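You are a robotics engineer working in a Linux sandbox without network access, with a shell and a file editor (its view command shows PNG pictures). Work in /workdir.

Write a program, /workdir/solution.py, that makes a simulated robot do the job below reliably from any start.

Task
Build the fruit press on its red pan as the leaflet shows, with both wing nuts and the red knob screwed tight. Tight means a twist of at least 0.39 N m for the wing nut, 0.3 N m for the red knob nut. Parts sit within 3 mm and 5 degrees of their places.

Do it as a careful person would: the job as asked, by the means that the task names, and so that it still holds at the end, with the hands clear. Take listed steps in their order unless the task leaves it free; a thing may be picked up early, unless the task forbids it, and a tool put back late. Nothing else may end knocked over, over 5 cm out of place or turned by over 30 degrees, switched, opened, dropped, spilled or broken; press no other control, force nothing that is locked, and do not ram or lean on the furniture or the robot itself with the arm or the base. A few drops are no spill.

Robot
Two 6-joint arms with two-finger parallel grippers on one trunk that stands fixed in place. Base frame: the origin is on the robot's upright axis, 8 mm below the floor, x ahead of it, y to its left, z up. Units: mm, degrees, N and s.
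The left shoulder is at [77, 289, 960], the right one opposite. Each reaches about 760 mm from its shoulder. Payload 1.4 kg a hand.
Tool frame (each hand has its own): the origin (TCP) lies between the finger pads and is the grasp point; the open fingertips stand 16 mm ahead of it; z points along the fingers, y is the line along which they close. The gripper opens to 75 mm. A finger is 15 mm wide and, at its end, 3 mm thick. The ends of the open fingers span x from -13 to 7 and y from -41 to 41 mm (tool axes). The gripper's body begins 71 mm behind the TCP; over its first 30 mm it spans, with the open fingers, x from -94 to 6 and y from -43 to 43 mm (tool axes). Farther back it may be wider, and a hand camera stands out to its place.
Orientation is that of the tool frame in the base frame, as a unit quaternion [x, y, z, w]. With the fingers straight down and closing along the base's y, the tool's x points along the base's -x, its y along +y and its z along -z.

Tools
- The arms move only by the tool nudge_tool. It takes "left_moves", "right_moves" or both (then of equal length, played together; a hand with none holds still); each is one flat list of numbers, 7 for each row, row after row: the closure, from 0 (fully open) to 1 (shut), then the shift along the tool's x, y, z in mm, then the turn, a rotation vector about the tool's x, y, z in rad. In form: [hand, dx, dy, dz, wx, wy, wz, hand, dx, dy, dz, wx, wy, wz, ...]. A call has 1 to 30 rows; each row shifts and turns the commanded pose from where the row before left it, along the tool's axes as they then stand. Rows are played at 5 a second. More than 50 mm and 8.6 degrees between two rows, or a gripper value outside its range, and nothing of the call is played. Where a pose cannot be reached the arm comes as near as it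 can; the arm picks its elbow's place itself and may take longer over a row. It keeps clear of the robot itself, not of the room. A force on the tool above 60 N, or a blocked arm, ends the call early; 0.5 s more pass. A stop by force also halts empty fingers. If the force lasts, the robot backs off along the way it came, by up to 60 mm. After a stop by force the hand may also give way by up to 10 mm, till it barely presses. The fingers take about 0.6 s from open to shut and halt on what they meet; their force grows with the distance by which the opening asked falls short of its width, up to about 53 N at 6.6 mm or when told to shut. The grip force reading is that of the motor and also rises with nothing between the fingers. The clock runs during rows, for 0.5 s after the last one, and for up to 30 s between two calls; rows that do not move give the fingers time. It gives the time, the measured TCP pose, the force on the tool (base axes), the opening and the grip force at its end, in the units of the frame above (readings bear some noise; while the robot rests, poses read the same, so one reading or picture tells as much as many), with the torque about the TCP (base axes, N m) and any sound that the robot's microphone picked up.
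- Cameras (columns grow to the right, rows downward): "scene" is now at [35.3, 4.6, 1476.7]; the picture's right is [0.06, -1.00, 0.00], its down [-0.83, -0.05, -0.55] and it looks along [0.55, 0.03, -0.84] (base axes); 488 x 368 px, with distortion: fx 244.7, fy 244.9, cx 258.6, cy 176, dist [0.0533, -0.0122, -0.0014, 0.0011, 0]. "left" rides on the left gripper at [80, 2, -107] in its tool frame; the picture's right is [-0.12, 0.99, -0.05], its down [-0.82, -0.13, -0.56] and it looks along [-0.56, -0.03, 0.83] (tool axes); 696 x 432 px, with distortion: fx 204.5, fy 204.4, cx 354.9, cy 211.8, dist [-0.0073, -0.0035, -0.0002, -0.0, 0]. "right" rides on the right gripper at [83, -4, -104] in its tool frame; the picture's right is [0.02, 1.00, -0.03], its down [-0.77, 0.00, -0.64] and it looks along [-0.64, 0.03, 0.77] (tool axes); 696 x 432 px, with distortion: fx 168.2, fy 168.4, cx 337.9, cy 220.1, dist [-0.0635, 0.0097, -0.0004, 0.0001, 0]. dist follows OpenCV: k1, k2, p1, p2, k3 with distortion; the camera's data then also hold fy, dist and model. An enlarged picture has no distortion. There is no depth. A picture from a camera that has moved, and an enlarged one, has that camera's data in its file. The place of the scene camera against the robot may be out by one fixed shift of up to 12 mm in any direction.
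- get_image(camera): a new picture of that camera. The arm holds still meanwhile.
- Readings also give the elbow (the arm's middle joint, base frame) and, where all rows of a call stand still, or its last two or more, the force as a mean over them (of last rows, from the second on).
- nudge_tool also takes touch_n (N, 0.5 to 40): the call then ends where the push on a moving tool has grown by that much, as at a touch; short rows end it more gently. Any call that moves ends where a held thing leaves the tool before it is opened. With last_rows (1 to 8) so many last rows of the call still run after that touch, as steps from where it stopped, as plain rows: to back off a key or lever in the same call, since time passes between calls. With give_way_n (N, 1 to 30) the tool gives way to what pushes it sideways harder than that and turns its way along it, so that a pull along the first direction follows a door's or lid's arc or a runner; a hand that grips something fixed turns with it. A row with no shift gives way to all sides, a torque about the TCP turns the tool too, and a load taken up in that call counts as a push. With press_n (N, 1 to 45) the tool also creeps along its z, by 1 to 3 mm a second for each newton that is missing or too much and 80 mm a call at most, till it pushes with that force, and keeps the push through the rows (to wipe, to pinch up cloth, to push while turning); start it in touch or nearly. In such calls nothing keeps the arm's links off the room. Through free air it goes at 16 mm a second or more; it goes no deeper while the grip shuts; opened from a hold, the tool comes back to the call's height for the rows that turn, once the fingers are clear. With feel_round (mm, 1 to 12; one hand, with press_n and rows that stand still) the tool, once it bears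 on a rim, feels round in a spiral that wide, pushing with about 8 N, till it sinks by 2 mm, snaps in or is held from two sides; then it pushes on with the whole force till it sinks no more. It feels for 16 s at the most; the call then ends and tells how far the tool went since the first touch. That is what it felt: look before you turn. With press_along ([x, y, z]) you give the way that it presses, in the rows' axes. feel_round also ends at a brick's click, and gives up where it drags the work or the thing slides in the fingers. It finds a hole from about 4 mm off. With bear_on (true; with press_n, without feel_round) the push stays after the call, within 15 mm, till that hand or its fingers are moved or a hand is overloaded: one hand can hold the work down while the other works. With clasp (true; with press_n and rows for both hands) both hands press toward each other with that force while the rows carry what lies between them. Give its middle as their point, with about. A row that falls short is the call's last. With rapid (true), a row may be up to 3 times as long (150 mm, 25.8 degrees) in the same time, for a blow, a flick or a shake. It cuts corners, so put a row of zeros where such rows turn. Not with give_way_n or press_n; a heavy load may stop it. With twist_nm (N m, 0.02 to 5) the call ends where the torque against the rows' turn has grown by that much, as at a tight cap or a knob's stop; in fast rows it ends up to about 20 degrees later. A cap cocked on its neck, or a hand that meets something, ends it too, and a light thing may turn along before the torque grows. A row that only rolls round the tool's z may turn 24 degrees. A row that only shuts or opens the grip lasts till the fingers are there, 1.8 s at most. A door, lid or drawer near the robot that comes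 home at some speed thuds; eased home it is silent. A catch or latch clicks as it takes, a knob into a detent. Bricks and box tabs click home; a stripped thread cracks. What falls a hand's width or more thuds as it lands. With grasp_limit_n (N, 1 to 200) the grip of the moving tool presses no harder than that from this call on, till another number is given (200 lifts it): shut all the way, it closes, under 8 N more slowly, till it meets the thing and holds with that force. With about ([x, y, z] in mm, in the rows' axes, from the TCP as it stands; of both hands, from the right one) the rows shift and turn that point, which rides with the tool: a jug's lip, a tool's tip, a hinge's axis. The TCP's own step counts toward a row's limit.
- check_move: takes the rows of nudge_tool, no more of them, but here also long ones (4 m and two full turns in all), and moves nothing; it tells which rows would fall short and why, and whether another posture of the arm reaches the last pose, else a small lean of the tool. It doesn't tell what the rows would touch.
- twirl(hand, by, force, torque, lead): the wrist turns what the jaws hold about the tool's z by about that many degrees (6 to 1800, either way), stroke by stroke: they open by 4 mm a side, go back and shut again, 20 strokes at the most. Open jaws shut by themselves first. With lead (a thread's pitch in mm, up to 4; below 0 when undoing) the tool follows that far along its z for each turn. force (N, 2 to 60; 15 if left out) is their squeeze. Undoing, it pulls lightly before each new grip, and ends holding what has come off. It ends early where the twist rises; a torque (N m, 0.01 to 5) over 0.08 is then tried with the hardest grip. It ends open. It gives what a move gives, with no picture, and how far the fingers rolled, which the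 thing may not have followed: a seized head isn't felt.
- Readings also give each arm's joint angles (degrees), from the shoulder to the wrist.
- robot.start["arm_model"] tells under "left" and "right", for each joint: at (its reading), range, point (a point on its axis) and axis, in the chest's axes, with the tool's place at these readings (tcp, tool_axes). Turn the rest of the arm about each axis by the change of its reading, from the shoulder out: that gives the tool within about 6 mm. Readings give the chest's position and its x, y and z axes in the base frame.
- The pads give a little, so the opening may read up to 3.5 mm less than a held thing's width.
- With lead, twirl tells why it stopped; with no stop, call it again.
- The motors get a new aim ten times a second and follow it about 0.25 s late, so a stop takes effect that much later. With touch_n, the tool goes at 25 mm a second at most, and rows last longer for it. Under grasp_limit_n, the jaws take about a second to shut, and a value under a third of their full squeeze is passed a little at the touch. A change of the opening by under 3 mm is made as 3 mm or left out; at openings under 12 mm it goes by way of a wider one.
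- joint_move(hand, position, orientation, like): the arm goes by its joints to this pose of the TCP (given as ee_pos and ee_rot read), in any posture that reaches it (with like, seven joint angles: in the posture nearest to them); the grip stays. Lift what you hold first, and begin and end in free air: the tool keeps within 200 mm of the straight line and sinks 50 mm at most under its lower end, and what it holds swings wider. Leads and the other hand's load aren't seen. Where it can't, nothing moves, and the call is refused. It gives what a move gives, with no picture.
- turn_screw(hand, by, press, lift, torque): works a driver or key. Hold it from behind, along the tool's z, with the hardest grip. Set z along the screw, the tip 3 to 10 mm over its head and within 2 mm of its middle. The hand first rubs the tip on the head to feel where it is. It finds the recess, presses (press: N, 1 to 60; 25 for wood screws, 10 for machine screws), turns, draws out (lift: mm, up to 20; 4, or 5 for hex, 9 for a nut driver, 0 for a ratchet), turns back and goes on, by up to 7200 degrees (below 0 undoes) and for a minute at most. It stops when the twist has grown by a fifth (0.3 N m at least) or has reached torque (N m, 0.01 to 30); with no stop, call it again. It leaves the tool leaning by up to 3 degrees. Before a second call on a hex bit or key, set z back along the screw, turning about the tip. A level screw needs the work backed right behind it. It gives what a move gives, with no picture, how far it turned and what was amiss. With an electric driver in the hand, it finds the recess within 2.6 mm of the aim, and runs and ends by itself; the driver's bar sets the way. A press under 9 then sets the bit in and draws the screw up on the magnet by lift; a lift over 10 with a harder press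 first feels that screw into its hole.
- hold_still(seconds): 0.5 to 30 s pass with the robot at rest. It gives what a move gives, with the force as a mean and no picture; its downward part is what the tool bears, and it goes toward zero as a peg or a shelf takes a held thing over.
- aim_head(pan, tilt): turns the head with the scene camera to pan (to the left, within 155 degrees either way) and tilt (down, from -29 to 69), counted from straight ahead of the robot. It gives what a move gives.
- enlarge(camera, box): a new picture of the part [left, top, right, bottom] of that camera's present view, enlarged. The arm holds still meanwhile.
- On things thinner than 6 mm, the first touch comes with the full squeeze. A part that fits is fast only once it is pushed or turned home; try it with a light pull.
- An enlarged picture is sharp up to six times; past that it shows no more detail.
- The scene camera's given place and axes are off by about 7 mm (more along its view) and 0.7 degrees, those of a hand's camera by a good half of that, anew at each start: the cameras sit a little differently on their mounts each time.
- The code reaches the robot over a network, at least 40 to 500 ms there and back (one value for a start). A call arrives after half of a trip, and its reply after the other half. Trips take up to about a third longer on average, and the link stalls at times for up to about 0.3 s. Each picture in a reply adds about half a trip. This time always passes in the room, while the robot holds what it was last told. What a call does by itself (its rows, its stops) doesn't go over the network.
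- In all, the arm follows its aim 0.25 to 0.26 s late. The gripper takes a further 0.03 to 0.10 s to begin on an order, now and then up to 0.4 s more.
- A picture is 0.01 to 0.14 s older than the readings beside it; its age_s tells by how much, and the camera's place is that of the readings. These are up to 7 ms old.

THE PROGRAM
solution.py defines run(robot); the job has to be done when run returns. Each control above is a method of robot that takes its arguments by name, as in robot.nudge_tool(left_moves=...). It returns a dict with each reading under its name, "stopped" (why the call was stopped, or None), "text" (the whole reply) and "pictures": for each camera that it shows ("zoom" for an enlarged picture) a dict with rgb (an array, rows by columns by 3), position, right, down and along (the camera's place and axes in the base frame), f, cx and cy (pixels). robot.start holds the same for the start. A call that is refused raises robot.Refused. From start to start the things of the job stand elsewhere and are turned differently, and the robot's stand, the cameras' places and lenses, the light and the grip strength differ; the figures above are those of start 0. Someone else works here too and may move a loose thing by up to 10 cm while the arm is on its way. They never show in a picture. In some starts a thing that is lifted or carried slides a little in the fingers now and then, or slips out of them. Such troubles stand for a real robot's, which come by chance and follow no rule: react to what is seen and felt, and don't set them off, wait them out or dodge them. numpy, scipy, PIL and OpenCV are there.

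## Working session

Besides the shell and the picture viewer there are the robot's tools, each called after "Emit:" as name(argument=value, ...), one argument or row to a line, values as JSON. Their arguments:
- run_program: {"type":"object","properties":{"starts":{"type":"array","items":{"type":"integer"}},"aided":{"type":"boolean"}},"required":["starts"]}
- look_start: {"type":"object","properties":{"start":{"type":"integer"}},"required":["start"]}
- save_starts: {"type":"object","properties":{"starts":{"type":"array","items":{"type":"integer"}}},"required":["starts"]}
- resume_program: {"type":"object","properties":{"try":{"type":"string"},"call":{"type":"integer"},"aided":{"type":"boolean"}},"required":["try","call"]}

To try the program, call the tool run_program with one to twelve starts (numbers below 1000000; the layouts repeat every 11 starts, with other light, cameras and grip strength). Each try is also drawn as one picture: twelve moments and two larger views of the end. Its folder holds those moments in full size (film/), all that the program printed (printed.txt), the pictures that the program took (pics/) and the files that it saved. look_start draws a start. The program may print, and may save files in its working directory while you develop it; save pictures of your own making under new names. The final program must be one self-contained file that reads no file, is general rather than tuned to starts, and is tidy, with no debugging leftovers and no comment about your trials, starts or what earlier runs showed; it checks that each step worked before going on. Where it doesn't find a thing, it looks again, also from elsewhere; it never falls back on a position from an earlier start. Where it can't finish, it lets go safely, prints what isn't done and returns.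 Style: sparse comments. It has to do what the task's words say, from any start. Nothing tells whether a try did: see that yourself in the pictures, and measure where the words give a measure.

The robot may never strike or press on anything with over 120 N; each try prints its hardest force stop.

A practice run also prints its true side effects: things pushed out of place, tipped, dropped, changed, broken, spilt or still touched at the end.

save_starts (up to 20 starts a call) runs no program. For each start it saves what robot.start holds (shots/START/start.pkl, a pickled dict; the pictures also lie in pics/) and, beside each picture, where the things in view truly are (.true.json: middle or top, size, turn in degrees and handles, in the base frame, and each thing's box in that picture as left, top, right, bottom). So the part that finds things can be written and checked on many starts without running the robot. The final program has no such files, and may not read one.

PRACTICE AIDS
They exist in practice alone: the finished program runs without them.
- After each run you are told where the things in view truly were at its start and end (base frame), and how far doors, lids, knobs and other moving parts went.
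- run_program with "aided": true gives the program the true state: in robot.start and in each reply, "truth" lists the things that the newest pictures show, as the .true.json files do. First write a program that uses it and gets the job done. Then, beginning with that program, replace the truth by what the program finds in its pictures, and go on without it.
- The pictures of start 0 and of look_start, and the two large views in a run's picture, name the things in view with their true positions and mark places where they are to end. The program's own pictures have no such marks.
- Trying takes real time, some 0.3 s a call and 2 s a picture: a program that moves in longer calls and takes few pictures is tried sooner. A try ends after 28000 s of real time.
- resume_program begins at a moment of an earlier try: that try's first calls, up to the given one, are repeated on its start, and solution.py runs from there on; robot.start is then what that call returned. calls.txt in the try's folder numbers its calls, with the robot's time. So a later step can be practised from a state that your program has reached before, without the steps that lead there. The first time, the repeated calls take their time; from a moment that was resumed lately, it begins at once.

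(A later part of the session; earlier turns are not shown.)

```bash
cd /workdir && ls && wc -l src/*.py && cat tmp/t13.py tmp/t15.py
```

```text
build.py
dev
log.txt
mont.py
pics
runs
shots
solution.py
src
src_bak1
start0
tmp
   277 src/arm.py
   187 src/fit.py
    13 src/head.py
   476 src/job.py
   133 src/kin.py
    25 src/main.py
   500 src/plan.py
   154 src/screw.py
   144 src/shapes.py
   157 src/solid.py
   299 src/survey.py
   260 src/view.py
  2625 total
def run(robot):
    job=begin(robot); w=job.world
    try:
        if not w.things: job.persist(job.survey)
        else:
            if job.last or job.move: job.recover()
            job.stand_by(); job.persist(job.straighten)
        for group in seats(w.size):
            kind=group[0].kind; P=Planner(job.rig,w,kind); todo=[]
            for s in group:
                own=[t for t in w.of(kind) if t.seat and np.allclose(t.seat.place,s.place)]
                if not own: todo.append(s)
                elif kind in TIGHT and gap(own[0].pose,w.pan.pose@s.place)[2]>1.5: own[0].seat=s; job.persist(lambda: finish(job,P,s))
            for seat in P.order(todo): job.persist(lambda: finish(job,P,seat)); job.persist(job.straighten)
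            if 'extra' in globals(): extra(job,kind)
        print('ALL DONE',SPY.n,SPY.t)
        job.free_hands()
    except Exception as e:
        log(traceback.format_exc()); print('FAILED',repr(e)); save(job)
    if w.things:
        V=job.eyes.look(apply(w.pan.pose,w.press().corners)); keep('end',w.pan,Fit(w.pan.pose,0,0,1))
def finish(job, planner, seat):
    if all(thing.seat is not seat for thing in job.world.things): job.fill(planner, seat)
_insert=Job.insert
def insert(s,seat):
    if seat.kind=='knob' or (seat.kind=='short sleeve' and not any(t.seat for t in s.world.of(seat.kind))):
        depth,within=FEEL.get(seat.kind,(10,5)); arm=s.move.arm
        s.travel(arm, s.target(seat.entry + HOVER + 6) @ s.grip)
        T=s.target()@s.grip; y=T[:3,1]; x=np.cross(y,UP); R=s.target()[:3,:3].T
        for a,b in ([(0,0),(3.5,0),(-3.5,0),(0,3.5),(0,0)] if seat.kind=='knob' else [(13,0),(0,13)]):
            s.sight(); g=s.grip; log('PROBE',a,b)
            s.grip=pose(R@(a*x+b*y))@g; s.aim(seat.entry+HOVER)
            s.sink(seat.entry-depth,4,5); s.threaded(seat.entry-depth); s.sink(seat.entry+HOVER,8); s.grip=g
    _insert(s,seat)
Job.insert=insert
```

```bash
cd /workdir && cat src/job.py
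```

```text
CAMERAS = ("scene", *SIDE)
HOVER, ATTEMPTS = 8.0, 7
THREAD = {"nut": 5.0, "knob": 5.0}
FEEL = {"knob": (13, 10.3)}
ON_ROD, UNGUIDED = ("long sleeve", "short sleeve", "nut", "knob"), ("plate",)
TOPPLED = pose(r=rot_x(np.radians([-6.5, 6.5])))


class Eyes:
    """Everything that is found out by looking."""

    def __init__(self, rig, world):
        self.rig, self.world = rig, world
        self.bench = box_around(rig, "scene", self.space([[230, -600], [850, 600]]), 6)

    def space(self, area):
        return np.vstack([oblong(*np.ravel(area, "F"), self.world.table + z) for z in (0, 90)])

    def overview(self):
        return mosaic(self.rig, *self.bench, 950)

    def survey(self):
        rig, world = self.rig, self.world
        world.things.clear()
        shots, scene = tour(rig), self.overview()
        world.clutter = calibrate(rig, shots, scene)
        for arm, _, _, view in shots:
            tool = view.pose @ inv(arm.mount)
            view.blocks = jaws(tool, arm.width) + [(arm.palm, tool)]
        views = [scene] + [view for _, _, _, view in shots]
        world.find_plinth(views)
        for view in views:
            view.blocks.append((PLINTH, world.plinth))
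        world.find_pan(scene, views)
        rig.rebase(world.level(views))
        for kinds in ALIKE[:3]:
            world.find(kinds, views, BENCH, 0.4)
        rig.rebase(world.level(views))
        for least, spare in (0.47, 5), (0.36, 25):
            for kinds in ALIKE:
                world.find(kinds, views, BENCH, least, spare)
        return views

    def blocks(self):
        return [(PLINTH, self.world.plinth)] + [block for arm in self.rig.arms.values() for block in arm.blocks()]

    def look(self, points, names=CAMERAS):
        """Enlarged views of the points from those cameras that face them."""
        rig, views, blocks = self.rig, [], self.blocks()
        for name in names:
            x, y, depth = apply(inv(rig.camera(name)), points.mean(axis=0))
            if name == "scene" or np.all(np.abs([x, y]) * rig.lens[name]["f"] < 0.6 * depth * np.array(rig.lens[name]["size"])):
                views.append(enlarged(rig, name, *box_around(rig, name, points, 6)))
                views[-1].blocks = blocks
        return views

    def anchor(self, views, far=False):
        """Follows the press if it has moved, and corrects each view so that the press fits it."""
        world = self.world
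        press, blocks, place = world.press(), world.blocks(*world.built()), world.pan.pose
        places = place @ upright([0, 0, 0], np.radians(np.arange(-45, 46, 3) if far else [0, -2, 2, -4, 4]))
        starts = [place, *hunches(press, places, views, *((3, 42, 3) if far else (1.5, 10, 2)), blocks)]
        spread = [5, 5, 0.5 if len(views) == len(CAMERAS) else 0.01, 1e-4, 1e-4, 0.05]
        fit = likeliest(press, starts, views, spread, blocks, widths=(3, 2, 1.2, 0.7)[not far:])
        separately = lambda at: [refine(press, at, [view], [0.8] * 3 + [0.004] * 3, blocks, (2.5, 1.5, 0.8, 0.5), view.pose)
                                 for view in views]
        if fit.quality > 0.35 - 0.03 * world.doubt("pan", place):
            if norm(gap(fit.pose, place) * [1, 1, 1, 0, 0, 90]) > 1.6 and fit.seen > 0.3:
                world.move_press(place := fit.pose)
        elif np.median([seen.quality for seen in separately(place)]) < 0.45:
            world.letdowns.append(("pan", place))
            raise Trouble("the press is not where it was")
        for view, seen in zip(views, () if far else separately(place)):
            view.pose = place @ inv(seen.pose) @ view.pose
        return fit

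    def in_hand(self, arm, thing, views, scope):
        """Where a held part is; it can only have slid and turned between the pads."""
        frame, blocks = arm.tool() @ pose(PAD), self.world.blocks(thing)
        step = 2.5 / norm(thing.corners() - frame[:3, 3]).max()
        places = frame @ pose(r=rot_y(np.arange(-5 * scope, 5 * scope + 1) * step)) @ inv(frame) @ thing.pose
        starts = [*raised(thing.pose, [0, -2.5, -5]),
                  *hunches(thing.shape, places, views, 1.2, 4 + 6 * scope, 2 + scope, blocks, frame[:3, ::2].T)]
        return likeliest(thing.shape, starts, views, [3, 1.5, 3, 0.03, 0.06, 0.03], blocks, frame=frame)

    def standing(self, thing, views, scope=1):
        """Where a part is that should be within a few millimetres of its last place."""
        blocks, places, lean = self.world.blocks(thing), thing.variants(scope), 0.03 if tipped(thing.pose) else 0.004
        starts = [thing.pose, *hunches(thing.shape, places, views, 1.2, 5, 2, blocks)]
        return likeliest(thing.shape, starts, views, [2, 2, 0.7, lean, lean, 0.1 if len(places) > 1 else 1e-4], blocks)

    def under(self, arm, thing):
        """Where a part is that a hand is about to take; the other hand's camera helps if little of it shows."""
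        views = self.look(thing.around(10), (arm.hand, "scene"))
        fit = self.standing(thing, views)
        return fit if fit.seen > 0.6 else self.standing(thing, views + self.look(thing.around(10), [arm.other.hand]))

    def astray(self, things, arm):
        """Those of the parts that have plainly left their place."""
        views = self.look(np.vstack([thing.around(5) for thing in things]), (arm.hand, "scene"))
        fits = {thing: self.standing(thing, views) for thing in things if not self.world.doubt(thing.kind, thing.pose)}
        return [thing for thing, fit in fits.items() if fit.quality < 0.25 and fit.seen > 0.5]

    def seated(self, thing, spot, names=CAMERAS):
        """Where a part is that should have slid down to a spot on the press."""
        place, own = self.world.pan.pose @ spot, inv(self.world.pan.pose) @ thing.pose
        views = self.look(np.vstack([apply(place, thing.shape.corners) - 15 * UP, thing.corners() + 25 * UP]), names)
        self.anchor(views)
        place, own, blocks = self.world.pan.pose @ spot, self.world.pan.pose @ own, self.world.blocks(thing)
        starts = [*raised(place, np.arange(0, 11 if thing.seat else 26, 2.5)), own]
        if thing.kind == "stave":
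            starts += list(place @ TOPPLED)
        if thing.kind == "nut":
            places = (raised(place, np.arange(-1, 9, 1.5))[:, None] @ upright([0, 0, 0], turns("nut", 6))).reshape(-1, 4, 4)
            starts = [own, *places[np.argsort(-scan(thing.shape, places, views, 1.0, 1).max(axis=(1, 2)))[:6]]]
        return likeliest(thing.shape, starts, views, [0.5, 0.5, 2, 0.02, 0.02, 0.1 if thing.kind == "nut" else 0.02], blocks)

    def askew(self, staves):
        """Those of the staves that have tipped against a wall of their pocket."""
        world, found = self.world, []
        views = self.look(np.vstack([world.pan.corners(), *[thing.around(15) for thing in staves]]))
        self.anchor(views)
        for thing in staves:
            starts = world.pan.pose @ thing.seat.place @ [np.eye(4), *TOPPLED]
            straight, *others = [refine(thing.shape, start, views, [0.5] * 3 + [0.01] * 3, world.blocks(thing)) for start in starts]
            fit = max(others, key=merit)
            if merit(fit) > max(merit(straight) + 0.06, 0.28):
                thing.pose = fit.pose
                found.append(thing)
        return found


class Job:
    def __init__(self, robot):
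        self.rig, self.world = Rig(robot), World()
        self.eyes = Eyes(self.rig, self.world)
        self.move = self.grip = self.spot = self.last = None

    def target(self, height=0.0):
        return raised(self.world.pan.pose @ self.spot, height)

    def tips(self, height):
        """Where the points of the held part should be that have to find their way in."""
        two = self.move.thing.kind in ("ring", "hoop", "beam")
        return apply(self.target(height), [[-ROD, 0, 0], [ROD, 0, 0]] if two else [[0, 0, 0]])

    def holding(self):
        """Follows the held part, and tells whether the jaws still stand at its width."""
        arm = self.move.arm
        self.move.thing.pose = arm.tool() @ inv(self.grip)
        return -5 < arm.width - self.move.grasp.width < 3.5

    def check(self, stopped=None):
        if self.move and not self.holding():
            raise Trouble(f"the {self.move.thing.kind} is not in the fingers as it should be")
        if stopped:
            raise Trouble(f"the arm was stopped ({stopped})")

    def travel(self, arm, target):
        points, load = arm.skin(max(arm.width, 75 * (1 - arm.closure))), None
        if self.move and self.move.arm is arm:
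            load = self.move.thing
            points = np.vstack([points, apply(inv(self.grip), load.shape.skin)])
        else:
            arm.unload()
        balls = arm.other.balls(arm.other.tool())
        rows = route(arm, Relief(self.world, load), balls, arm.true_pose(arm.wish), target, points)
        arm.goal = target
        self.check(arm.run(rows))

    def withdraw(self, arm, work=()):
        if norm(gap(target := lookout(arm, self.world, work), arm.tool())[:3]) > 30:
            self.travel(arm, target)
            arm.open_to(75)

    def stand_by(self):
        across = max(self.rig.arms.values(), key=lambda arm: SIDE[arm.hand] * arm.tool()[1, 3])
        with contextlib.suppress(Trouble):
            self.withdraw(across)
        self.withdraw(across.other)
        self.withdraw(across)

    def descend(self, arm, target, height):
        """Brings the open fingers straight down to a pose."""
        arm.settle(raised(target, height), 1.5)
        free = arm.force
        arm.trim()
        self.check(arm.glide(raised(target, 3), 10))
        for _ in range(3):
            arm.trim()
            self.check(arm.glide(target, 2))
            if norm(arm.miss()) < 2.5 or norm(arm.force - free) > 7:
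                break
        if norm(arm.miss()) > 6:
            raise Trouble("the fingers have met something")

    def approach(self, arm, target):
        """Goes to a pose among the loose parts, making sure on the way down that none of them has been moved."""
        near = [thing for thing in self.world.loose() if norm(thing.at[:2] - target[:2, 3]) < 260]
        overlap = max(thing.corners()[:, 2].max() for thing in near) - apply(target, arm.skin(75))[:, 2].min()
        for stop in [*drawn_in(arm, raised(target, [overlap + 12])), target][int(overlap < 0):]:
            self.travel(arm, stop)
            if arm.force[2] > 7 and arm.miss()[2] < -10:
                raise Trouble("the hand has come down on something")
            for thing in self.eyes.astray(near, arm):
                self.last = thing, thing.pose
                raise Trouble(f"a {thing.kind} has been moved")

    def pick(self, move):
        arm, thing, grasp = move.arm, move.thing, move.grasp
        self.withdraw(arm.other, [move.source @ grasp.tool, move.target @ grasp.tool])
        self.last, self.spot, thing.pose = (thing, move.source), inv(self.world.pan.pose) @ move.target, move.source
        arm.open_to(grasp.opening)
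        self.approach(arm, raised(thing.pose @ grasp.approach, headroom(thing, thing.pose @ grasp.approach)))
        fit = self.eyes.under(arm, thing)
        if fit.quality < 0.39 - 0.04 * self.world.doubt(thing.kind, thing.pose):
            raise Trouble(f"the {thing.kind} is no longer where it was")
        thing.pose = fit.pose
        self.take(move)
        overhang = self.world.plinth[0, 3] + 12 - thing.corners()[:, 0].min()
        self.check(overhang > 0 and (arm.glide(raised(arm.goal, 8), 5) or arm.glide(pose([overhang, 0, 4]) @ arm.goal, 5)))

    def take(self, move):
        """Comes down on a part and shuts the fingers on it; one that jams between them time and again is kept, to be stood elsewhere."""
        arm, thing, grasp = move.arm, move.thing, move.grasp
        self.descend(arm, thing.pose @ grasp.approach, headroom(thing, thing.pose @ grasp.approach))
        arm.open_to(0, 2)
        slip = arm.miss() @ arm.goal[:3, :3] * [1, 0, 1]
        self.move, self.grip = move, grasp.tool @ pose(-slip)
        jammed = grasp.width < arm.width < grasp.opening - 11
        if not self.holding() and not (jammed and self.world.doubt(thing.kind, thing.pose)):
            self.move = None
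            arm.open_to(grasp.opening, 1)
            raise Trouble(f"the fingers have missed the {thing.kind}")

    def sight(self, anchored=True):
        """Measures how the part sits in the hand, and tells whether it has slid there."""
        arm, thing, fits = self.move.arm, self.move.thing, []
        self.check()
        for scope, least in (1, 0.38), (3, 0.25):
            views = self.eyes.look(np.vstack([thing.corners() + scope * shift for shift in [*polygon(12, -25, 4), 5 * UP]]))
            if anchored:
                self.eyes.anchor(views)
            fits.append(self.eyes.in_hand(arm, thing, views, scope))
            if merit(fit := max(fits, key=merit)) > least:
                change = gap(pose(-PAD) @ inv(self.grip) @ inv(fit.pose) @ arm.tool() @ pose(PAD), np.eye(4))
                thing.pose, self.grip = fit.pose, inv(fit.pose) @ arm.tool()
                return norm(change * [1, 0, 1, 0, 55, 0]) > 5
        raise Trouble(f"the {thing.kind} can't be seen in the fingers")

    def sink(self, height, speed, within=15):
        """Lowers the part to a height above its target, shaking it if it hangs; tells by how much it stays above."""
        arm, tips = self.move.arm, self.tips(height)
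        self.check(arm.glide(self.target(height) @ self.grip, speed))
        if -arm.miss(tips)[:, 2].min() > within:
            self.check(arm.shake(tips.mean(axis=0), 4))
        return -arm.miss(tips)[:, 2].min()

    def threaded(self, height):
        """Tells by a light push to either side whether the part is on its rod, rather than on top of it or beside it."""
        arm, goal, stands = self.move.arm, self.move.arm.goal, []
        resting = raised(goal, max(0, -arm.miss(self.tips(height))[0, 2] - 5))
        for aside in (8, -8):
            self.check(arm.glide(resting @ pose([0, aside, 0]), 4))
            stands.append(self.move.thing.at[:2] - self.target()[:2, 3])
        self.check(arm.glide(goal, 4))
        return norm(stands[0] - stands[1]) < 6 and norm(np.mean(stands, axis=0)) < 5

    def aim(self, height, within=0.8):
        """Holds the part over its target."""
        self.move.arm.settle(self.target(height) @ self.grip, within, self.tips(height))

    def let_go(self):
        arm, thing, width = self.move.arm, self.move.thing, self.move.grasp.width
        self.move = None
        arm.open_to(ajar(max(width, arm.width)), 1)
        self.check(arm.glide(drawn_in(arm, raised(arm.goal, [headroom(thing, arm.tool()) + 2]))[0], 10))

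    def reachable(self, relief, rise, drop):
        """After a slide in the fingers, how far above its target the part has to be let go."""
        (cost,), (short,) = rate(self.move.arm, relief, self.target([0]) @ self.grip, self.move.grasp.width + 3, rise, drop + 4)
        if np.isinf(cost):
            raise Trouble(f"the {self.move.thing.kind} has slid too far in the fingers")
        return short

    def put_down(self):
        """Stands the part on the table."""
        thing, slid = self.move.thing, False
        self.travel(self.move.arm, self.target(25) @ self.grip)
        with contextlib.suppress(Trouble):
            slid = self.sight(False)
        if slid:
            self.reachable(Relief(self.world, thing, self.target()), 20, 0)
        self.aim(12, 2)
        self.sink(-2.5, 4)
        self.let_go()
        thing.pose = self.target()

    def insert(self, seat):
        """Feeds the held part into its seat, trying again a little to one side if it lands on an edge."""
        move, short = self.move, self.move.short
        depth, within = FEEL.get(seat.kind, (10, 5))
        self.travel(move.arm, self.target(seat.entry + HOVER + 6) @ self.grip)
        for probe in np.vstack([np.zeros((2, 3)), polygon(2, 0, 6)[[0, 3, 1, 4, 2, 5]]]):
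            if self.sight():
                short = self.reachable(Relief(self.world, move.thing), seat.entry + HOVER, seat.drop)
                self.aim(seat.entry + HOVER, 2)
                self.sight()
            self.grip = pose(probe) @ self.grip
            self.aim(seat.entry + HOVER)
            height = seat.entry - depth if seat.kind in THREAD else max(seat.entry - depth, short)
            if self.sink(height, 4, 5) < within and (seat.kind not in ON_ROD or self.threaded(height)):
                break
            self.sink(seat.entry + HOVER, 8)
        else:
            raise Trouble(f"the {seat.kind} doesn't go in")
        end = short + HOVER if seat.kind in UNGUIDED else THREAD.get(seat.kind, short if short > 0.5 else -1.5)
        for height in np.linspace(height, end, int(np.ceil((height - end) / 40)) + 1)[1:]:
            if self.sink(height, 10, 6) > 6:
                self.sight()
                if self.sink(height, 10, 6) > 6:
                    move.arm.relax()
                    return self.let_go()
        if seat.kind in UNGUIDED:
            self.ease_down(short)
        self.let_go()

    def ease_down(self, short):
        self.aim(short + 4, 0.6)
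        self.sink(short - 0.5, 2)

    def sits(self, thing, seat, spot):
        """Looks whether a part has gone down into its seat."""
        fit = self.eyes.seated(thing, spot)
        thing.pose, doubt = fit.pose, self.world.doubt(seat.kind, fit.pose)
        return merit(fit) > 0.3 - 0.05 * doubt and self.world.proud(thing, seat) < 1.5 * THREAD.get(seat.kind, 0) + 2.7 + doubt

    def confirm(self, move, seat):
        """Makes sure that a part sits in its seat; one that nothing guides is set down anew until it is in the middle."""
        arm, thing = move.arm, move.thing
        for within in np.linspace(1.3, 2.5, 5):
            if not self.sits(thing, seat, self.spot):
                self.withdraw(arm)
                if not self.sits(thing, seat, self.spot):
                    break
            aside = gap(thing.pose, self.target())[:3] * [1, 1, 0]
            if seat.kind not in UNGUIDED or norm(aside) < within:
                return
            thing.pose, grip = pose(aside) @ self.target(), self.grip @ pose([0, -0.5 * aside @ (self.target() @ self.grip)[:3, 1], 0])
            arm.open_to(move.grasp.opening)
            self.travel(arm, raised(thing.pose @ grip, headroom(thing, thing.pose @ grip)))
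            self.take(move._replace(grasp=move.grasp._replace(tool=grip, approach=grip)))
            self.ease_down(move.short)
            self.let_go()
        raise Trouble(f"the {seat.kind} doesn't sit in its place")

    def fill(self, planner, seat):
        """Brings a part to the seat, by way of a stop if the grasp has to be changed."""
        loose = [thing for thing in self.world.of(seat.kind) if not thing.seat]
        if not loose:
            raise Trouble(f"no {seat.kind} is to be found")
        there = [thing for thing in loose if norm((thing.at - apply(self.world.pan.pose, seat.place[:3, 3]))[:2]) < 10]
        if there and seat.kind not in UNGUIDED and self.sits(there[0], seat, seat.place):
            there[0].seat = seat
            return
        for _ in range(ATTEMPTS):
            move, direct = planner.next_move(there or loose, seat)
            try:
                self.pick(move)
                if direct:
                    self.insert(seat)
                    break
                self.put_down()
            except Trouble:
                planner.shun(move.grasp)
                raise
        else:
            raise Trouble(f"no grasp on the {seat.kind} lets it be put in")
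        self.confirm(move, seat)
        move.thing.seat, self.last = seat, None
        self.withdraw(move.arm)

    def straighten(self):
        """Pushes upright any stave that has come to lean."""
        staves = [thing for thing in self.world.of("stave") if thing.seat]
        for _ in range(ATTEMPTS):
            askew = staves and self.eyes.askew(staves)
            if not askew:
                return
            arm, start, end = prod(self.rig, self.world, askew[0])
            self.withdraw(arm.other, [start, end])
            arm.open_to(0)
            self.travel(arm, raised(start, 25))
            self.descend(arm, start, 20)
            self.check(arm.glide(end, 1.5) or arm.glide(start, 8))
            askew[0].pose = self.world.pan.pose @ askew[0].seat.place
            self.withdraw(arm)
        raise Trouble("a stave keeps leaning")

    def free_hands(self):
        """Stands whatever is held on the table and brings both hands clear."""
        if self.move and (self.holding() or self.move.arm.width > 3):
            self.move = self.move._replace(grasp=self.move.grasp._replace(width=self.move.arm.width + 1))
            self.spot = inv(self.world.pan.pose) @ refuge(self.world, self.move, self.grip)
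            self.put_down()
        self.move = None
        for arm in self.rig.arms.values():
            if arm.closure == 1 and arm.width > 1:
                arm.relax()
                arm.open_to(arm.width + 10, 1)
        self.stand_by()

    def seek(self, spots, views):
        """Looks for missing parts around the spots and then all over the table, from afar and from closer by."""
        world, arms = self.world, self.rig.arms
        for spot, side in itertools.product([*spots, *itertools.product((690, 330), (-430, -10, 410))], (0, -1, 1)):
            if not any(map(world.missing, COUNTS)):
                break
            area = (np.array(spot[:2]) + [[-210], [210]]).clip(*BENCH)
            arm = arms["left" if spot[1] > 0 else "right"]
            if side:
                with contextlib.suppress(Trouble):
                    self.withdraw(arm.other)
                    self.travel(arm, vantage(arm, world, np.r_[area.mean(axis=0), world.table], side))
            views = views + self.eyes.look(self.eyes.space(area), [arm.hand] if side else SIDE)
            for kinds in ALIKE:
                world.find(kinds, views, area, 0.42, 10, bool(world.backdrop))
        for lying, kinds in itertools.product((bool(world.backdrop), True), ALIKE):
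            world.find(kinds, views, BENCH, 0.3, 20, lying)

    def survey(self):
        """Calibrates the arms and finds all parts."""
        views = self.eyes.survey()
        self.seek([], views)
        for kind in COUNTS:
            if not self.world.of(kind):
                raise Trouble(f"no {kind} is to be found")
        self.world.tidy()
        self.world.find_flats(views[0])
        self.world.remember(views[0])

    def recover(self):
        """Frees the hands, and finds the press and every loose part anew."""
        world, eyes = self.world, self.eyes
        suspect, source = self.last or (None, None)
        if suspect:
            world.letdowns.append((suspect.kind, source))
        self.free_hands()
        views = [eyes.overview(), *eyes.look((suspect or world.pan).around(60), SIDE)]
        views[0].blocks, views[0].fresh = eyes.blocks(), world.changes(views[0])
        eyes.anchor(views, far=True)
        lost = []
        for thing in world.loose():
            fit = eyes.standing(thing, views, 7 if thing is suspect else 1)
            if thing is suspect and fit.quality > 0.44 + 0.06 * (fit.seen < 1) + 0.04 * world.doubt(thing.kind, fit.pose) and fit.seen > 0.15:
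                thing.pose = fit.pose
            elif thing is suspect or (fit.quality < 0.4 and fit.seen > 0.5):
                lost.append((thing, fit))
        for thing, _ in lost:
            world.things.remove(thing)
        self.last = None
        self.seek([thing.at for thing, _ in lost], views)
        world.things += [thing for thing, fit in lost if world.missing(thing.kind) and merit(fit) > 0.2]

    def persist(self, step):
        """Tries a step again, after a new look at everything, until it works."""
        for attempt in range(ATTEMPTS):
            try:
                if attempt and self.world.backdrop:
                    self.recover()
                return step()
            except Trouble:
                if attempt == ATTEMPTS - 1:
                    raise
```

```bash
cd /workdir && cat src/screw.py src/main.py dev/hook.py
```

```text
PITCH, MOST_TURNS = 1.25, 10
TIGHT = {"nut": 0.39, "knob": 0.3}
SNUG, SPARE = 0.15, 1.62


class Screwing:
    """One hand holds the pan while the other turns a nut down, stroke by stroke."""

    def __init__(self, job, thing):
        self.job, self.world, self.thing = job, job.world, thing
        self.holder, self.rim, self.costs = share_out(job.rig, job.world, thing)
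        self.arm, self.tilt, self.azimuth = self.holder.other, 0.0, 0.0
        self.span, self.idle = SPAN[thing.kind] * job.world.size, [0.0]

    def grasp(self):
        return turning_grasp(self.thing.kind, self.tilt, self.world.size)

    def tool(self):
        height = (self.world.pan.pose @ self.thing.seat.place)[2, 3]
        return upright([*self.thing.at[:2], height], self.azimuth) @ self.grasp().tool

    def take_rim(self):
        """Puts the holding fingers astride the pan's rim, still open."""
        job, holder, rim = self.job, self.holder, self.world.pan.pose @ self.rim
        job.withdraw(self.arm)
        holder.open_to(RIM_GAPE)
        job.travel(holder, raised(rim, 25))
        job.descend(holder, rim, 25)

    def leave(self):
        """Takes both hands off the press."""
        job, arm, holder = self.job, self.arm, self.holder
        job.check(arm.glide(drawn_in(arm, raised(arm.goal, [35]))[0], 10))
        job.withdraw(arm)
        job.check(holder.glide(raised(holder.goal, 25), 10, opening=RIM_GAPE))
        job.withdraw(holder)

    def next_grip(self, sweep):
        """Where a stroke begins, and the width there; a wing nut is taken by its hub or, a quarter turn on, by its wing tips."""
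        if self.thing.kind != "nut":
            return sweep.high, self.span
        quarters, rest = divmod(sweep.high + 0.08 - yaw_of(self.thing.pose), np.pi / 2)
        return sweep.high - max(rest - 0.08, 0), self.span if quarters % 2 else self.grasp().width

    def look(self):
        fit = self.job.eyes.seated(self.thing, self.thing.seat.place, ("scene", self.arm.hand))
        if fit.quality > 0.3:
            self.thing.pose = upright(fit.pose[:3, 3], yaw_of(fit.pose))
        return fit.quality > 0.3

    def go_to(self, tilt, azimuth):
        """Brings the open fingers down around the nut."""
        self.tilt, self.azimuth = tilt, azimuth
        self.job.travel(self.arm, raised(self.tool(), 28))
        self.look()
        self.job.descend(self.arm, self.tool(), 22)

    def swing(self, azimuth, rest=1, **options):
        """Swings the hand round the nut."""
        arm, angle, axis = self.arm, azimuth - self.azimuth, pose(self.thing.at)
        self.azimuth = azimuth
        back = lambda s: axis @ upright([0, 0, 0], (s - 1) * angle) @ inv(axis) @ self.tool()
        stray = gap(arm.goal, back(0))
        arm.goal = self.tool()
        return arm.run(arm.rows(lambda s: arm.joints_for(nudged(back(s), (1 - s) * stray)), turn=0.128), rest, **options)

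    def follow(self, start):
        """The shut jaws tell where the nut is and how far it has turned."""
        thing, tool = self.thing, self.arm.tool()
        across = unit(tool[:3, 1] * [1, 1, 0])
        self.azimuth += wrap(np.arctan2(-across[0], across[1]) - self.azimuth)
        self.arm.goal, angle = tool, self.azimuth - start
        shift = 0.7 * (apply(tool, PAD) - thing.at) @ across * across + UP * PITCH * angle / (2 * np.pi)
        thing.pose = nudged(thing.pose, self.gripped() * np.r_[shift, 0, 0, angle])

    def gripped(self):
        return self.arm.width > 2

    def twist(self):
        arm = self.arm
        return arm.torque[2] + np.cross(arm.tool()[:3, 3] - self.thing.at, arm.force)[2] / 1000

    def tightness(self):
        return self.twist() - np.clip(np.median(self.idle), 0, 0.2)

    def let_go(self):
        felt = self.gripped()
        self.arm.open_to(self.span + GAPE, 1)
        if not self.look() and not felt:
            self.world.things.remove(self.thing)
            raise Trouble(f"the {self.thing.kind} is gone from its thread")

    def run_down(self):
        """Turns the nut until it begins to bind."""
        sweep = free_sweep(self.costs, self.thing.kind)
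        self.go_to(sweep.tilt, self.next_grip(sweep)[0])
        for count in range(1, int(MOST_TURNS * 2 * np.pi / (sweep.high - sweep.low))):
            start, width = self.next_grip(sweep)
            self.job.check(self.swing(start, opening=self.span + GAPE, twist_nm=0.35))
            self.arm.trim()
            stopped = self.swing(sweep.low, 2, opening=0, twist_nm=0.25)
            self.idle.append(self.twist())
            self.follow(start)
            if stopped or self.tightness() > SNUG:
                return self.let_go()
            if abs(self.arm.width + 0.5 - width) > 3.5 or count % 6 == 0:
                self.let_go()
        raise Trouble(f"the {self.thing.kind} doesn't come to its seat")

    def bear_on(self):
        """Holds the pan and turns the nut on by small steps; tells the greatest twist that it took."""
        if self.holder.closure < 1:
            self.holder.open_to(0, 1)
        if not 1.5 < self.holder.width < 9:
            raise Trouble("the fingers have missed the pan's rim")
        sweep, wanted = firm_sweep(self.costs, self.thing.kind, yaw_of(self.thing.pose)), TIGHT[self.thing.kind] * SPARE
        self.go_to(sweep.tilt, sweep.high)
        slipped, twist, most = self.arm.open_to(0, 2), 0.0, 0.0
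        while self.gripped() and not slipped and most - 0.12 < twist < wanted and self.azimuth > sweep.low:
            step = np.clip((wanted - twist) / 2, 0.05, 0.16 if self.arm.width < 36 else 0.05)
            slipped = self.swing(max(sweep.low, self.azimuth - step), 3)
            twist = self.tightness() * (self.arm.width > 14)
            most = max(most, twist)
        self.follow(sweep.high)
        self.swing(self.azimuth)
        wedged = self.tightness() > max(most / 2, 0.25)
        self.let_go()
        return SNUG if slipped or wedged else most

    def tighten(self):
        """Tells the twist at which the nut got tight, if it did; where the grip yields first, less to spare has to do."""
        most = 0.0
        for spare in np.linspace(SPARE, 1.05, 7):
            twist = self.bear_on()
            most = max(most, twist)
            if twist < SNUG:
                return None
            if most >= TIGHT[self.thing.kind] * spare:
                return most
        raise Trouble(f"the fingers slip on the {self.thing.kind}")

    def run(self):
        self.take_rim()
        self.arm.open_to(self.span + GAPE)
        for attempt in range(5):
            if attempt or self.world.proud(self.thing, self.thing.seat) > 1:
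                self.run_down()
            twist = self.tighten()
            if twist and self.world.proud(self.thing, self.thing.seat) < 3:
                print(f"The {self.thing.kind} is tight at {twist:.2f} N m.")
                return self.leave()
        raise Trouble(f"the {self.thing.kind} doesn't get tight")


def finish(job, planner, seat):
    """Fills a seat, and screws its part tight if it is a nut."""
    if all(thing.seat is not seat for thing in job.world.things):
        job.fill(planner, seat)
    if seat.kind in TIGHT:
        Screwing(job, next(thing for thing in job.world.things if thing.seat is seat)).run()


def run(robot):
    job, undone = Job(robot), [seat.kind for group in seats(1) for seat in group]
    try:
        job.persist(job.survey)
        for group in seats(job.world.size):
            planner = Planner(job.rig, job.world, group[0].kind)
            for seat in planner.order(group):
                job.persist(lambda: finish(job, planner, seat))
                job.persist(job.straighten)
                undone.pop(0)
    except Trouble as trouble:
        print(f"The press is not finished, as {trouble}. Not done: {', '.join(undone)}.")
    if job.world.things:
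        with contextlib.suppress(Trouble):
            job.persist(job.free_hands)
import pickle, time, traceback, os
np.set_printoptions(precision=1, suppress=True, linewidth=220)
LOG = open('log.txt', 'w', buffering=1); T0 = time.time()
class Spy:
    def __init__(s, robot, n=0): s._r, s.start, s.Refused, s.n, s.t, s.truth = robot, robot.start, robot.Refused, n, 0, None
    def __getattr__(s, name):
        def call(**k):
            r = getattr(s._r, name)(**k); s.n += 1; s.t = r.get('time_s', s.t); s.last = r
            if r.get('truth'): s.truth = r['truth']
            extra = [l for l in r['text'].split('\n') if not l.startswith(('time_s', 'left_', 'right_', 'chest', 'head pan', 'left joints', 'right joints', 'truth', 'stops so far'))]
            if name not in ('enlarge', 'get_image') and (r.get('stopped') or extra): log('  !!', name, r.get('stopped'), str(extra)[:300])
            return r
        return call
SPY = None
def log(*a): print(f'{SPY.n:4d} {SPY.t:5.0f} {time.time()-T0:5.0f}', *a, file=LOG)
def pg(a, b):
    g = gap(a, b); return f'{g[:3]}{np.degrees(g[3:])}'
def after(cls, name, fn):
    old = getattr(cls, name)
    def new(s, *a, **k):
        r = old(s, *a, **k); fn(s, r, *a); return r
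    setattr(cls, name, new)
def vd(v): return dict(jpg=cv2.imencode('.jpg', v.rgb, [1, 93])[1], f=v.f, centre=v.centre, pose=v.pose)
def state(job):
    w, rig = job.world, job.rig; m = job.move
    return dict(n=SPY.n, scene=rig.scene, lens=rig.lens, arms={h: {k: v for k, v in a.__dict__.items() if k not in ('rig', 'palm')} for h, a in rig.arms.items()},
        world={k: getattr(w, k) for k in ('size', 'table', 'clutter', 'flats', 'plinth', 'clearings', 'letdowns')}, homes=[t.home for t in w.things], last=job.last and job.last[0] in w.things and (w.things.index(job.last[0]), job.last[1]), things=[(t.kind, t.pose, t.seat and tuple(t.seat)) for t in w.things], grip=job.grip, spot=job.spot, bench=job.eyes.bench,
        move=m and mv(w, m))
def mv(w, m): return (m.cost, m.arm.hand, w.things.index(m.thing), tuple(m.grasp), *m[4:])
def save(job, tag=''):
    pickle.dump(state(job) | dict(backdrop=getattr(job, 'packed', None)), open(f'state{SPY.n}.pkl', 'wb')); log('STATE', SPY.n, tag)
def restore(robot, S):
    job = Job.__new__(Job); rig = job.rig = Rig.__new__(Rig); w = job.world = World(); rig.robot, rig.scene, rig.lens, rig.arms, rig.reply = robot, S['scene'], S['lens'], {}, None
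    for h, d in S['arms'].items():
        a = rig.arms[h] = Arm.__new__(Arm); a.__dict__.update(d); a.rig = rig; a.palm = palm_shape(a.mount[:3, 3])
    w.__dict__.update(S['world']); w.resize(w.size)
    for k, p, s in S['things']:
        t = Thing(k, w.shapes[k], p); w.things.append(t)
        t.seat = s and min((x for g in seats(w.size) for x in g if x.kind == k), key=lambda x: norm(x.place[:3, 3] - s[1][:3, 3]))
    m = S['move']; job.move = m and Move(m[0], rig.arms[m[1]], w.things[m[2]], Grasp(*m[3]), *m[4:]); job.grip = S['grip']; job.spot = S.get('spot'); job.eyes = Eyes(rig, w)
    m = S.get('last'); job.last = None if not m else (w.things[m[0]], m[1]) if len(m) == 2 else (w.things[m[2]], m[4])
    job.eyes.bench = S.get('bench', job.eyes.bench)
    if S.get('backdrop') is not None: w.backdrop = tones(cv2.imdecode(S['backdrop'][0], 1)), cv2.imdecode(S['backdrop'][1], 0) > 0
    job.packed = S.get('backdrop')
    for t, h in zip(w.things, S.get('homes', [])): t.home = h
    return job
JOB = None; VIEWS = []
def keep(tag, thing, fit):
    if os.path.exists(f'look{SPY.n}_{tag}.pkl'): return
    pickle.dump(dict(views=[vd(v) for v in VIEWS], state=state(JOB), thing=JOB.world.things.index(thing), fit=tuple(fit), truth=SPY.truth), open(f'look{SPY.n}_{tag}.pkl', 'wb'))
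def qual(fit): return f'q{fit.quality:.2f} s{fit.seen:.1f}'
def _look(s, r, *a): VIEWS[:] = r
after(Eyes, 'look', _look)
after(Eyes, 'survey', lambda s, r: log('survey size %.3f' % s.world.size, len(s.world.things)))
after(World, 'remember', lambda s, r, v: setattr(JOB, 'packed', (cv2.imencode('.jpg', v.rgb, [1, 97])[1], cv2.imencode('.png', np.uint8(s.backdrop[1]))[1])))
after(Job, 'survey', lambda s, r: save(s, 'surveyed'))
after(Job, 'fill', lambda s, r, *a: save(s))
after(Screwing, 'run', lambda s, r, *a: save(s.job))
after(Job, 'recover', lambda s, r: save(s, 'recovered'))
def before(cls, name, fn):
    old = getattr(cls, name)
    def new(s, *a, **k):
        fn(s, *a); return old(s, *a, **k)
    setattr(cls, name, new)
_astray = Eyes.astray; QUIET = []
def astray(s, things, arm):
    QUIET[:] = [0]; r = _astray(s, things, arm); q = QUIET[1:]; QUIET.clear()
    log('    WATCH', arm.miss(), arm.force, ' '.join(f'{f.quality:.2f}/{f.seen:.1f}' for f in sorted(q, key=lambda f: f.quality)[:5]))
    if r: keep('watch', r[0], Fit(r[0].pose, 0, 0, 1))
    return r
Eyes.astray = astray
def _trouble(s, msg):
    Exception.__init__(s, msg); log('TROUBLE', msg, [a.width for a in JOB.rig.arms.values()], [f.name for f in traceback.extract_stack()[-8:-1] if f.name != 'new']); print(SPY.n, msg[:70])
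    global WOES; WOES += 1
    if WOES > MOST_WOES: raise RuntimeError('too many troubles')
WOES, MOST_WOES, SEEKING = 0, 6, [0]
Trouble.__init__ = _trouble
before(Job, 'recover', lambda s: save(s, 'to recover'))
def _seek(s, spots, views):
    if spots: log('  SEEK', np.array(spots)); pickle.dump(dict(views=[vd(v) for v in views], state=state(s), thing=0, fit=(None,) * 4, truth=SPY.truth), open(f'look{SPY.n}_seek.pkl', 'wb'))
before(Job, 'seek', _seek)
_find = World.find
def find(s, kinds, views, *a):
    n = len(s.things); t0 = time.process_time(); _find(s, kinds, views, *a); SEEKING[0] += time.process_time() - t0
    if SEEKING[0] > 420: raise RuntimeError('seeking too long')
    if a[1] < 0.45 and kinds not in ALIKE[:3] or len(a) > 3:
        for t in s.things[n:]:
            s.things.remove(t); log('  FOUND', t.kind, t.at, 'up %.2f' % t.pose[2, 2], 'least', a[1], qual(s.pin_down(t.kind, t.pose, views))); s.things.append(t)
World.find = find
after(Eyes, 'anchor', lambda s, r, v: log('    anchor', qual(r), pg(r.pose, s.world.pan.pose)))
after(World, 'move_press', lambda s, r, p: log('    PRESS MOVED', p[:3, 3], np.degrees(yaw_of(p)).round(1)))
after(Eyes, 'in_hand', lambda s, r, a, t, v, *k: (log('    in_hand', qual(r), pg(inv(a.tool()) @ r.pose, inv(a.tool()) @ t.pose)), keep('hand', t, r)))
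after(Eyes, 'standing', lambda s, r, t, *a: QUIET.append(r) if QUIET else (log('    standing', qual(r), pg(r.pose, t.pose)), keep('stand', t, r)))
after(Eyes, 'seated', lambda s, r, t, p, *a: (log('  SEATED', t.kind, qual(r), pg(inv(s.world.pan.pose) @ r.pose, p)), keep('seat', t, r)))
after(Eyes, 'askew', lambda s, r, st: (log('  ASKEW', [pg(inv(s.world.pan.pose @ t.seat.place) @ t.pose, np.eye(4)) + str(t.seat.place[:2, 3]) for t in r]), r and print(SPY.n, 'askew', len(r)), keep('lean', s.world.pan, Fit(s.world.pan.pose, 0, 0, 1))))
after(Planner, 'next_move', lambda s, r, *a: log('MOVE', r[0].thing.kind, r[0].thing.at, r[0].arm.hand, 'direct' if r[1] else 'STAGE', f'cost {r[0].cost:.1f} tilt {np.degrees(np.arcsin(-r[0].grasp.tool[2,0])):.0f} w {r[0].grasp.width:.1f} short {r[0].short:.1f}'))
after(Job, 'pick', lambda s, r, m: log('    gripped', m.arm.width, m.arm.miss(), m.arm.force))
after(Arm, 'open_to', lambda s, r, w, *a: w == 0 and log('    shut', s.width))
after(Job, 'aim', lambda s, r, *a: log('    aimed', s.move.arm.miss(), s.move.arm.force))
after(Job, 'sink', lambda s, r, h, *a: log(f'    sink {h:.1f}', s.move.arm.miss(), s.move.arm.force, s.move.arm.width))
_threaded = Job.threaded
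def threaded(s, h):
    old = s.check; seen = []
    def check(*a): old(*a); seen.append(s.move.thing.at - s.target()[:3, 3])
    s.check = check
    try: r = _threaded(s, h)
    finally: del s.check
    log('    THREADED', r, '%.1f' % norm((seen[0] - seen[1])[:2]), *seen); return r
Job.threaded = threaded
after(Arm, 'shake', lambda s, r, *a: log('    SHAKEN'))
def tr(name): return [(t['centre'], t.get('yaw')) for t in SPY.truth or [] if name in t['name']]
before(Screwing, 'bear_on', lambda s: log('  BEAR yaw %.0f' % np.degrees(yaw_of(s.thing.pose)), np.array(firm_sweep(s.costs, s.thing.kind, yaw_of(s.thing.pose))) * [1, 57.3, 57.3, 57.3]))
after(Screwing, '__init__', lambda s, r, *a: log('SCREW', s.thing.kind, s.arm.hand, np.degrees(free_sweep(s.costs, s.thing.kind)[1:])))
after(Job, 'descend', lambda s, r, a, *k: log('    descended', pg(a.goal, a.tool()), a.force))
after(Screwing, 'bear_on', lambda s, r: log('  BORE %.2f held' % r, s.holder.width, pg(s.holder.goal, s.holder.tool()), s.holder.force))
after(Screwing, 'swing', lambda s, r, *a: log(f'    swing {np.degrees(s.azimuth):.0f}', pg(s.arm.goal, s.arm.tool()), s.arm.force, f'tw {s.twist():.2f} w', s.arm.width, 'G', SPY.last[s.arm.hand + '_gripper_force'], 'H', gap(s.holder.goal, s.holder.tool())[[0, 1, 5]] * [1, 1, 57.3]))
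after(Screwing, 'follow', lambda s, r, *a: log('  STROKE F', pg(inv(s.world.pan.pose) @ s.thing.pose, s.thing.seat.place)))
after(Screwing, 'look', lambda s, r: log('    pan', tr('pan')))
def begin(robot, resume=None):
    global SPY, JOB
    import glob
    S = resume and pickle.load(open(resume, 'rb'))
    if not S and robot.start['time_s'] > 1:
        Q = {h: fused_joints(h, robot.start) for h in SIDE}
        A = [pickle.load(open(p, 'rb')) for p in sorted(glob.glob('/workdir/runs/*/state*.pkl'), reverse=True)]
        D = [max(np.abs(a['q'] - Q[h]).max() for h, a in S['arms'].items()) for S in A]; S = A[np.argmin(D)]
        print('state', S['n'], min(D)); assert min(D) < 0.01
    SPY = Spy(robot, S['n'] if S else 0)
    JOB = restore(SPY, S) if S else Job(SPY)
    return JOB
```

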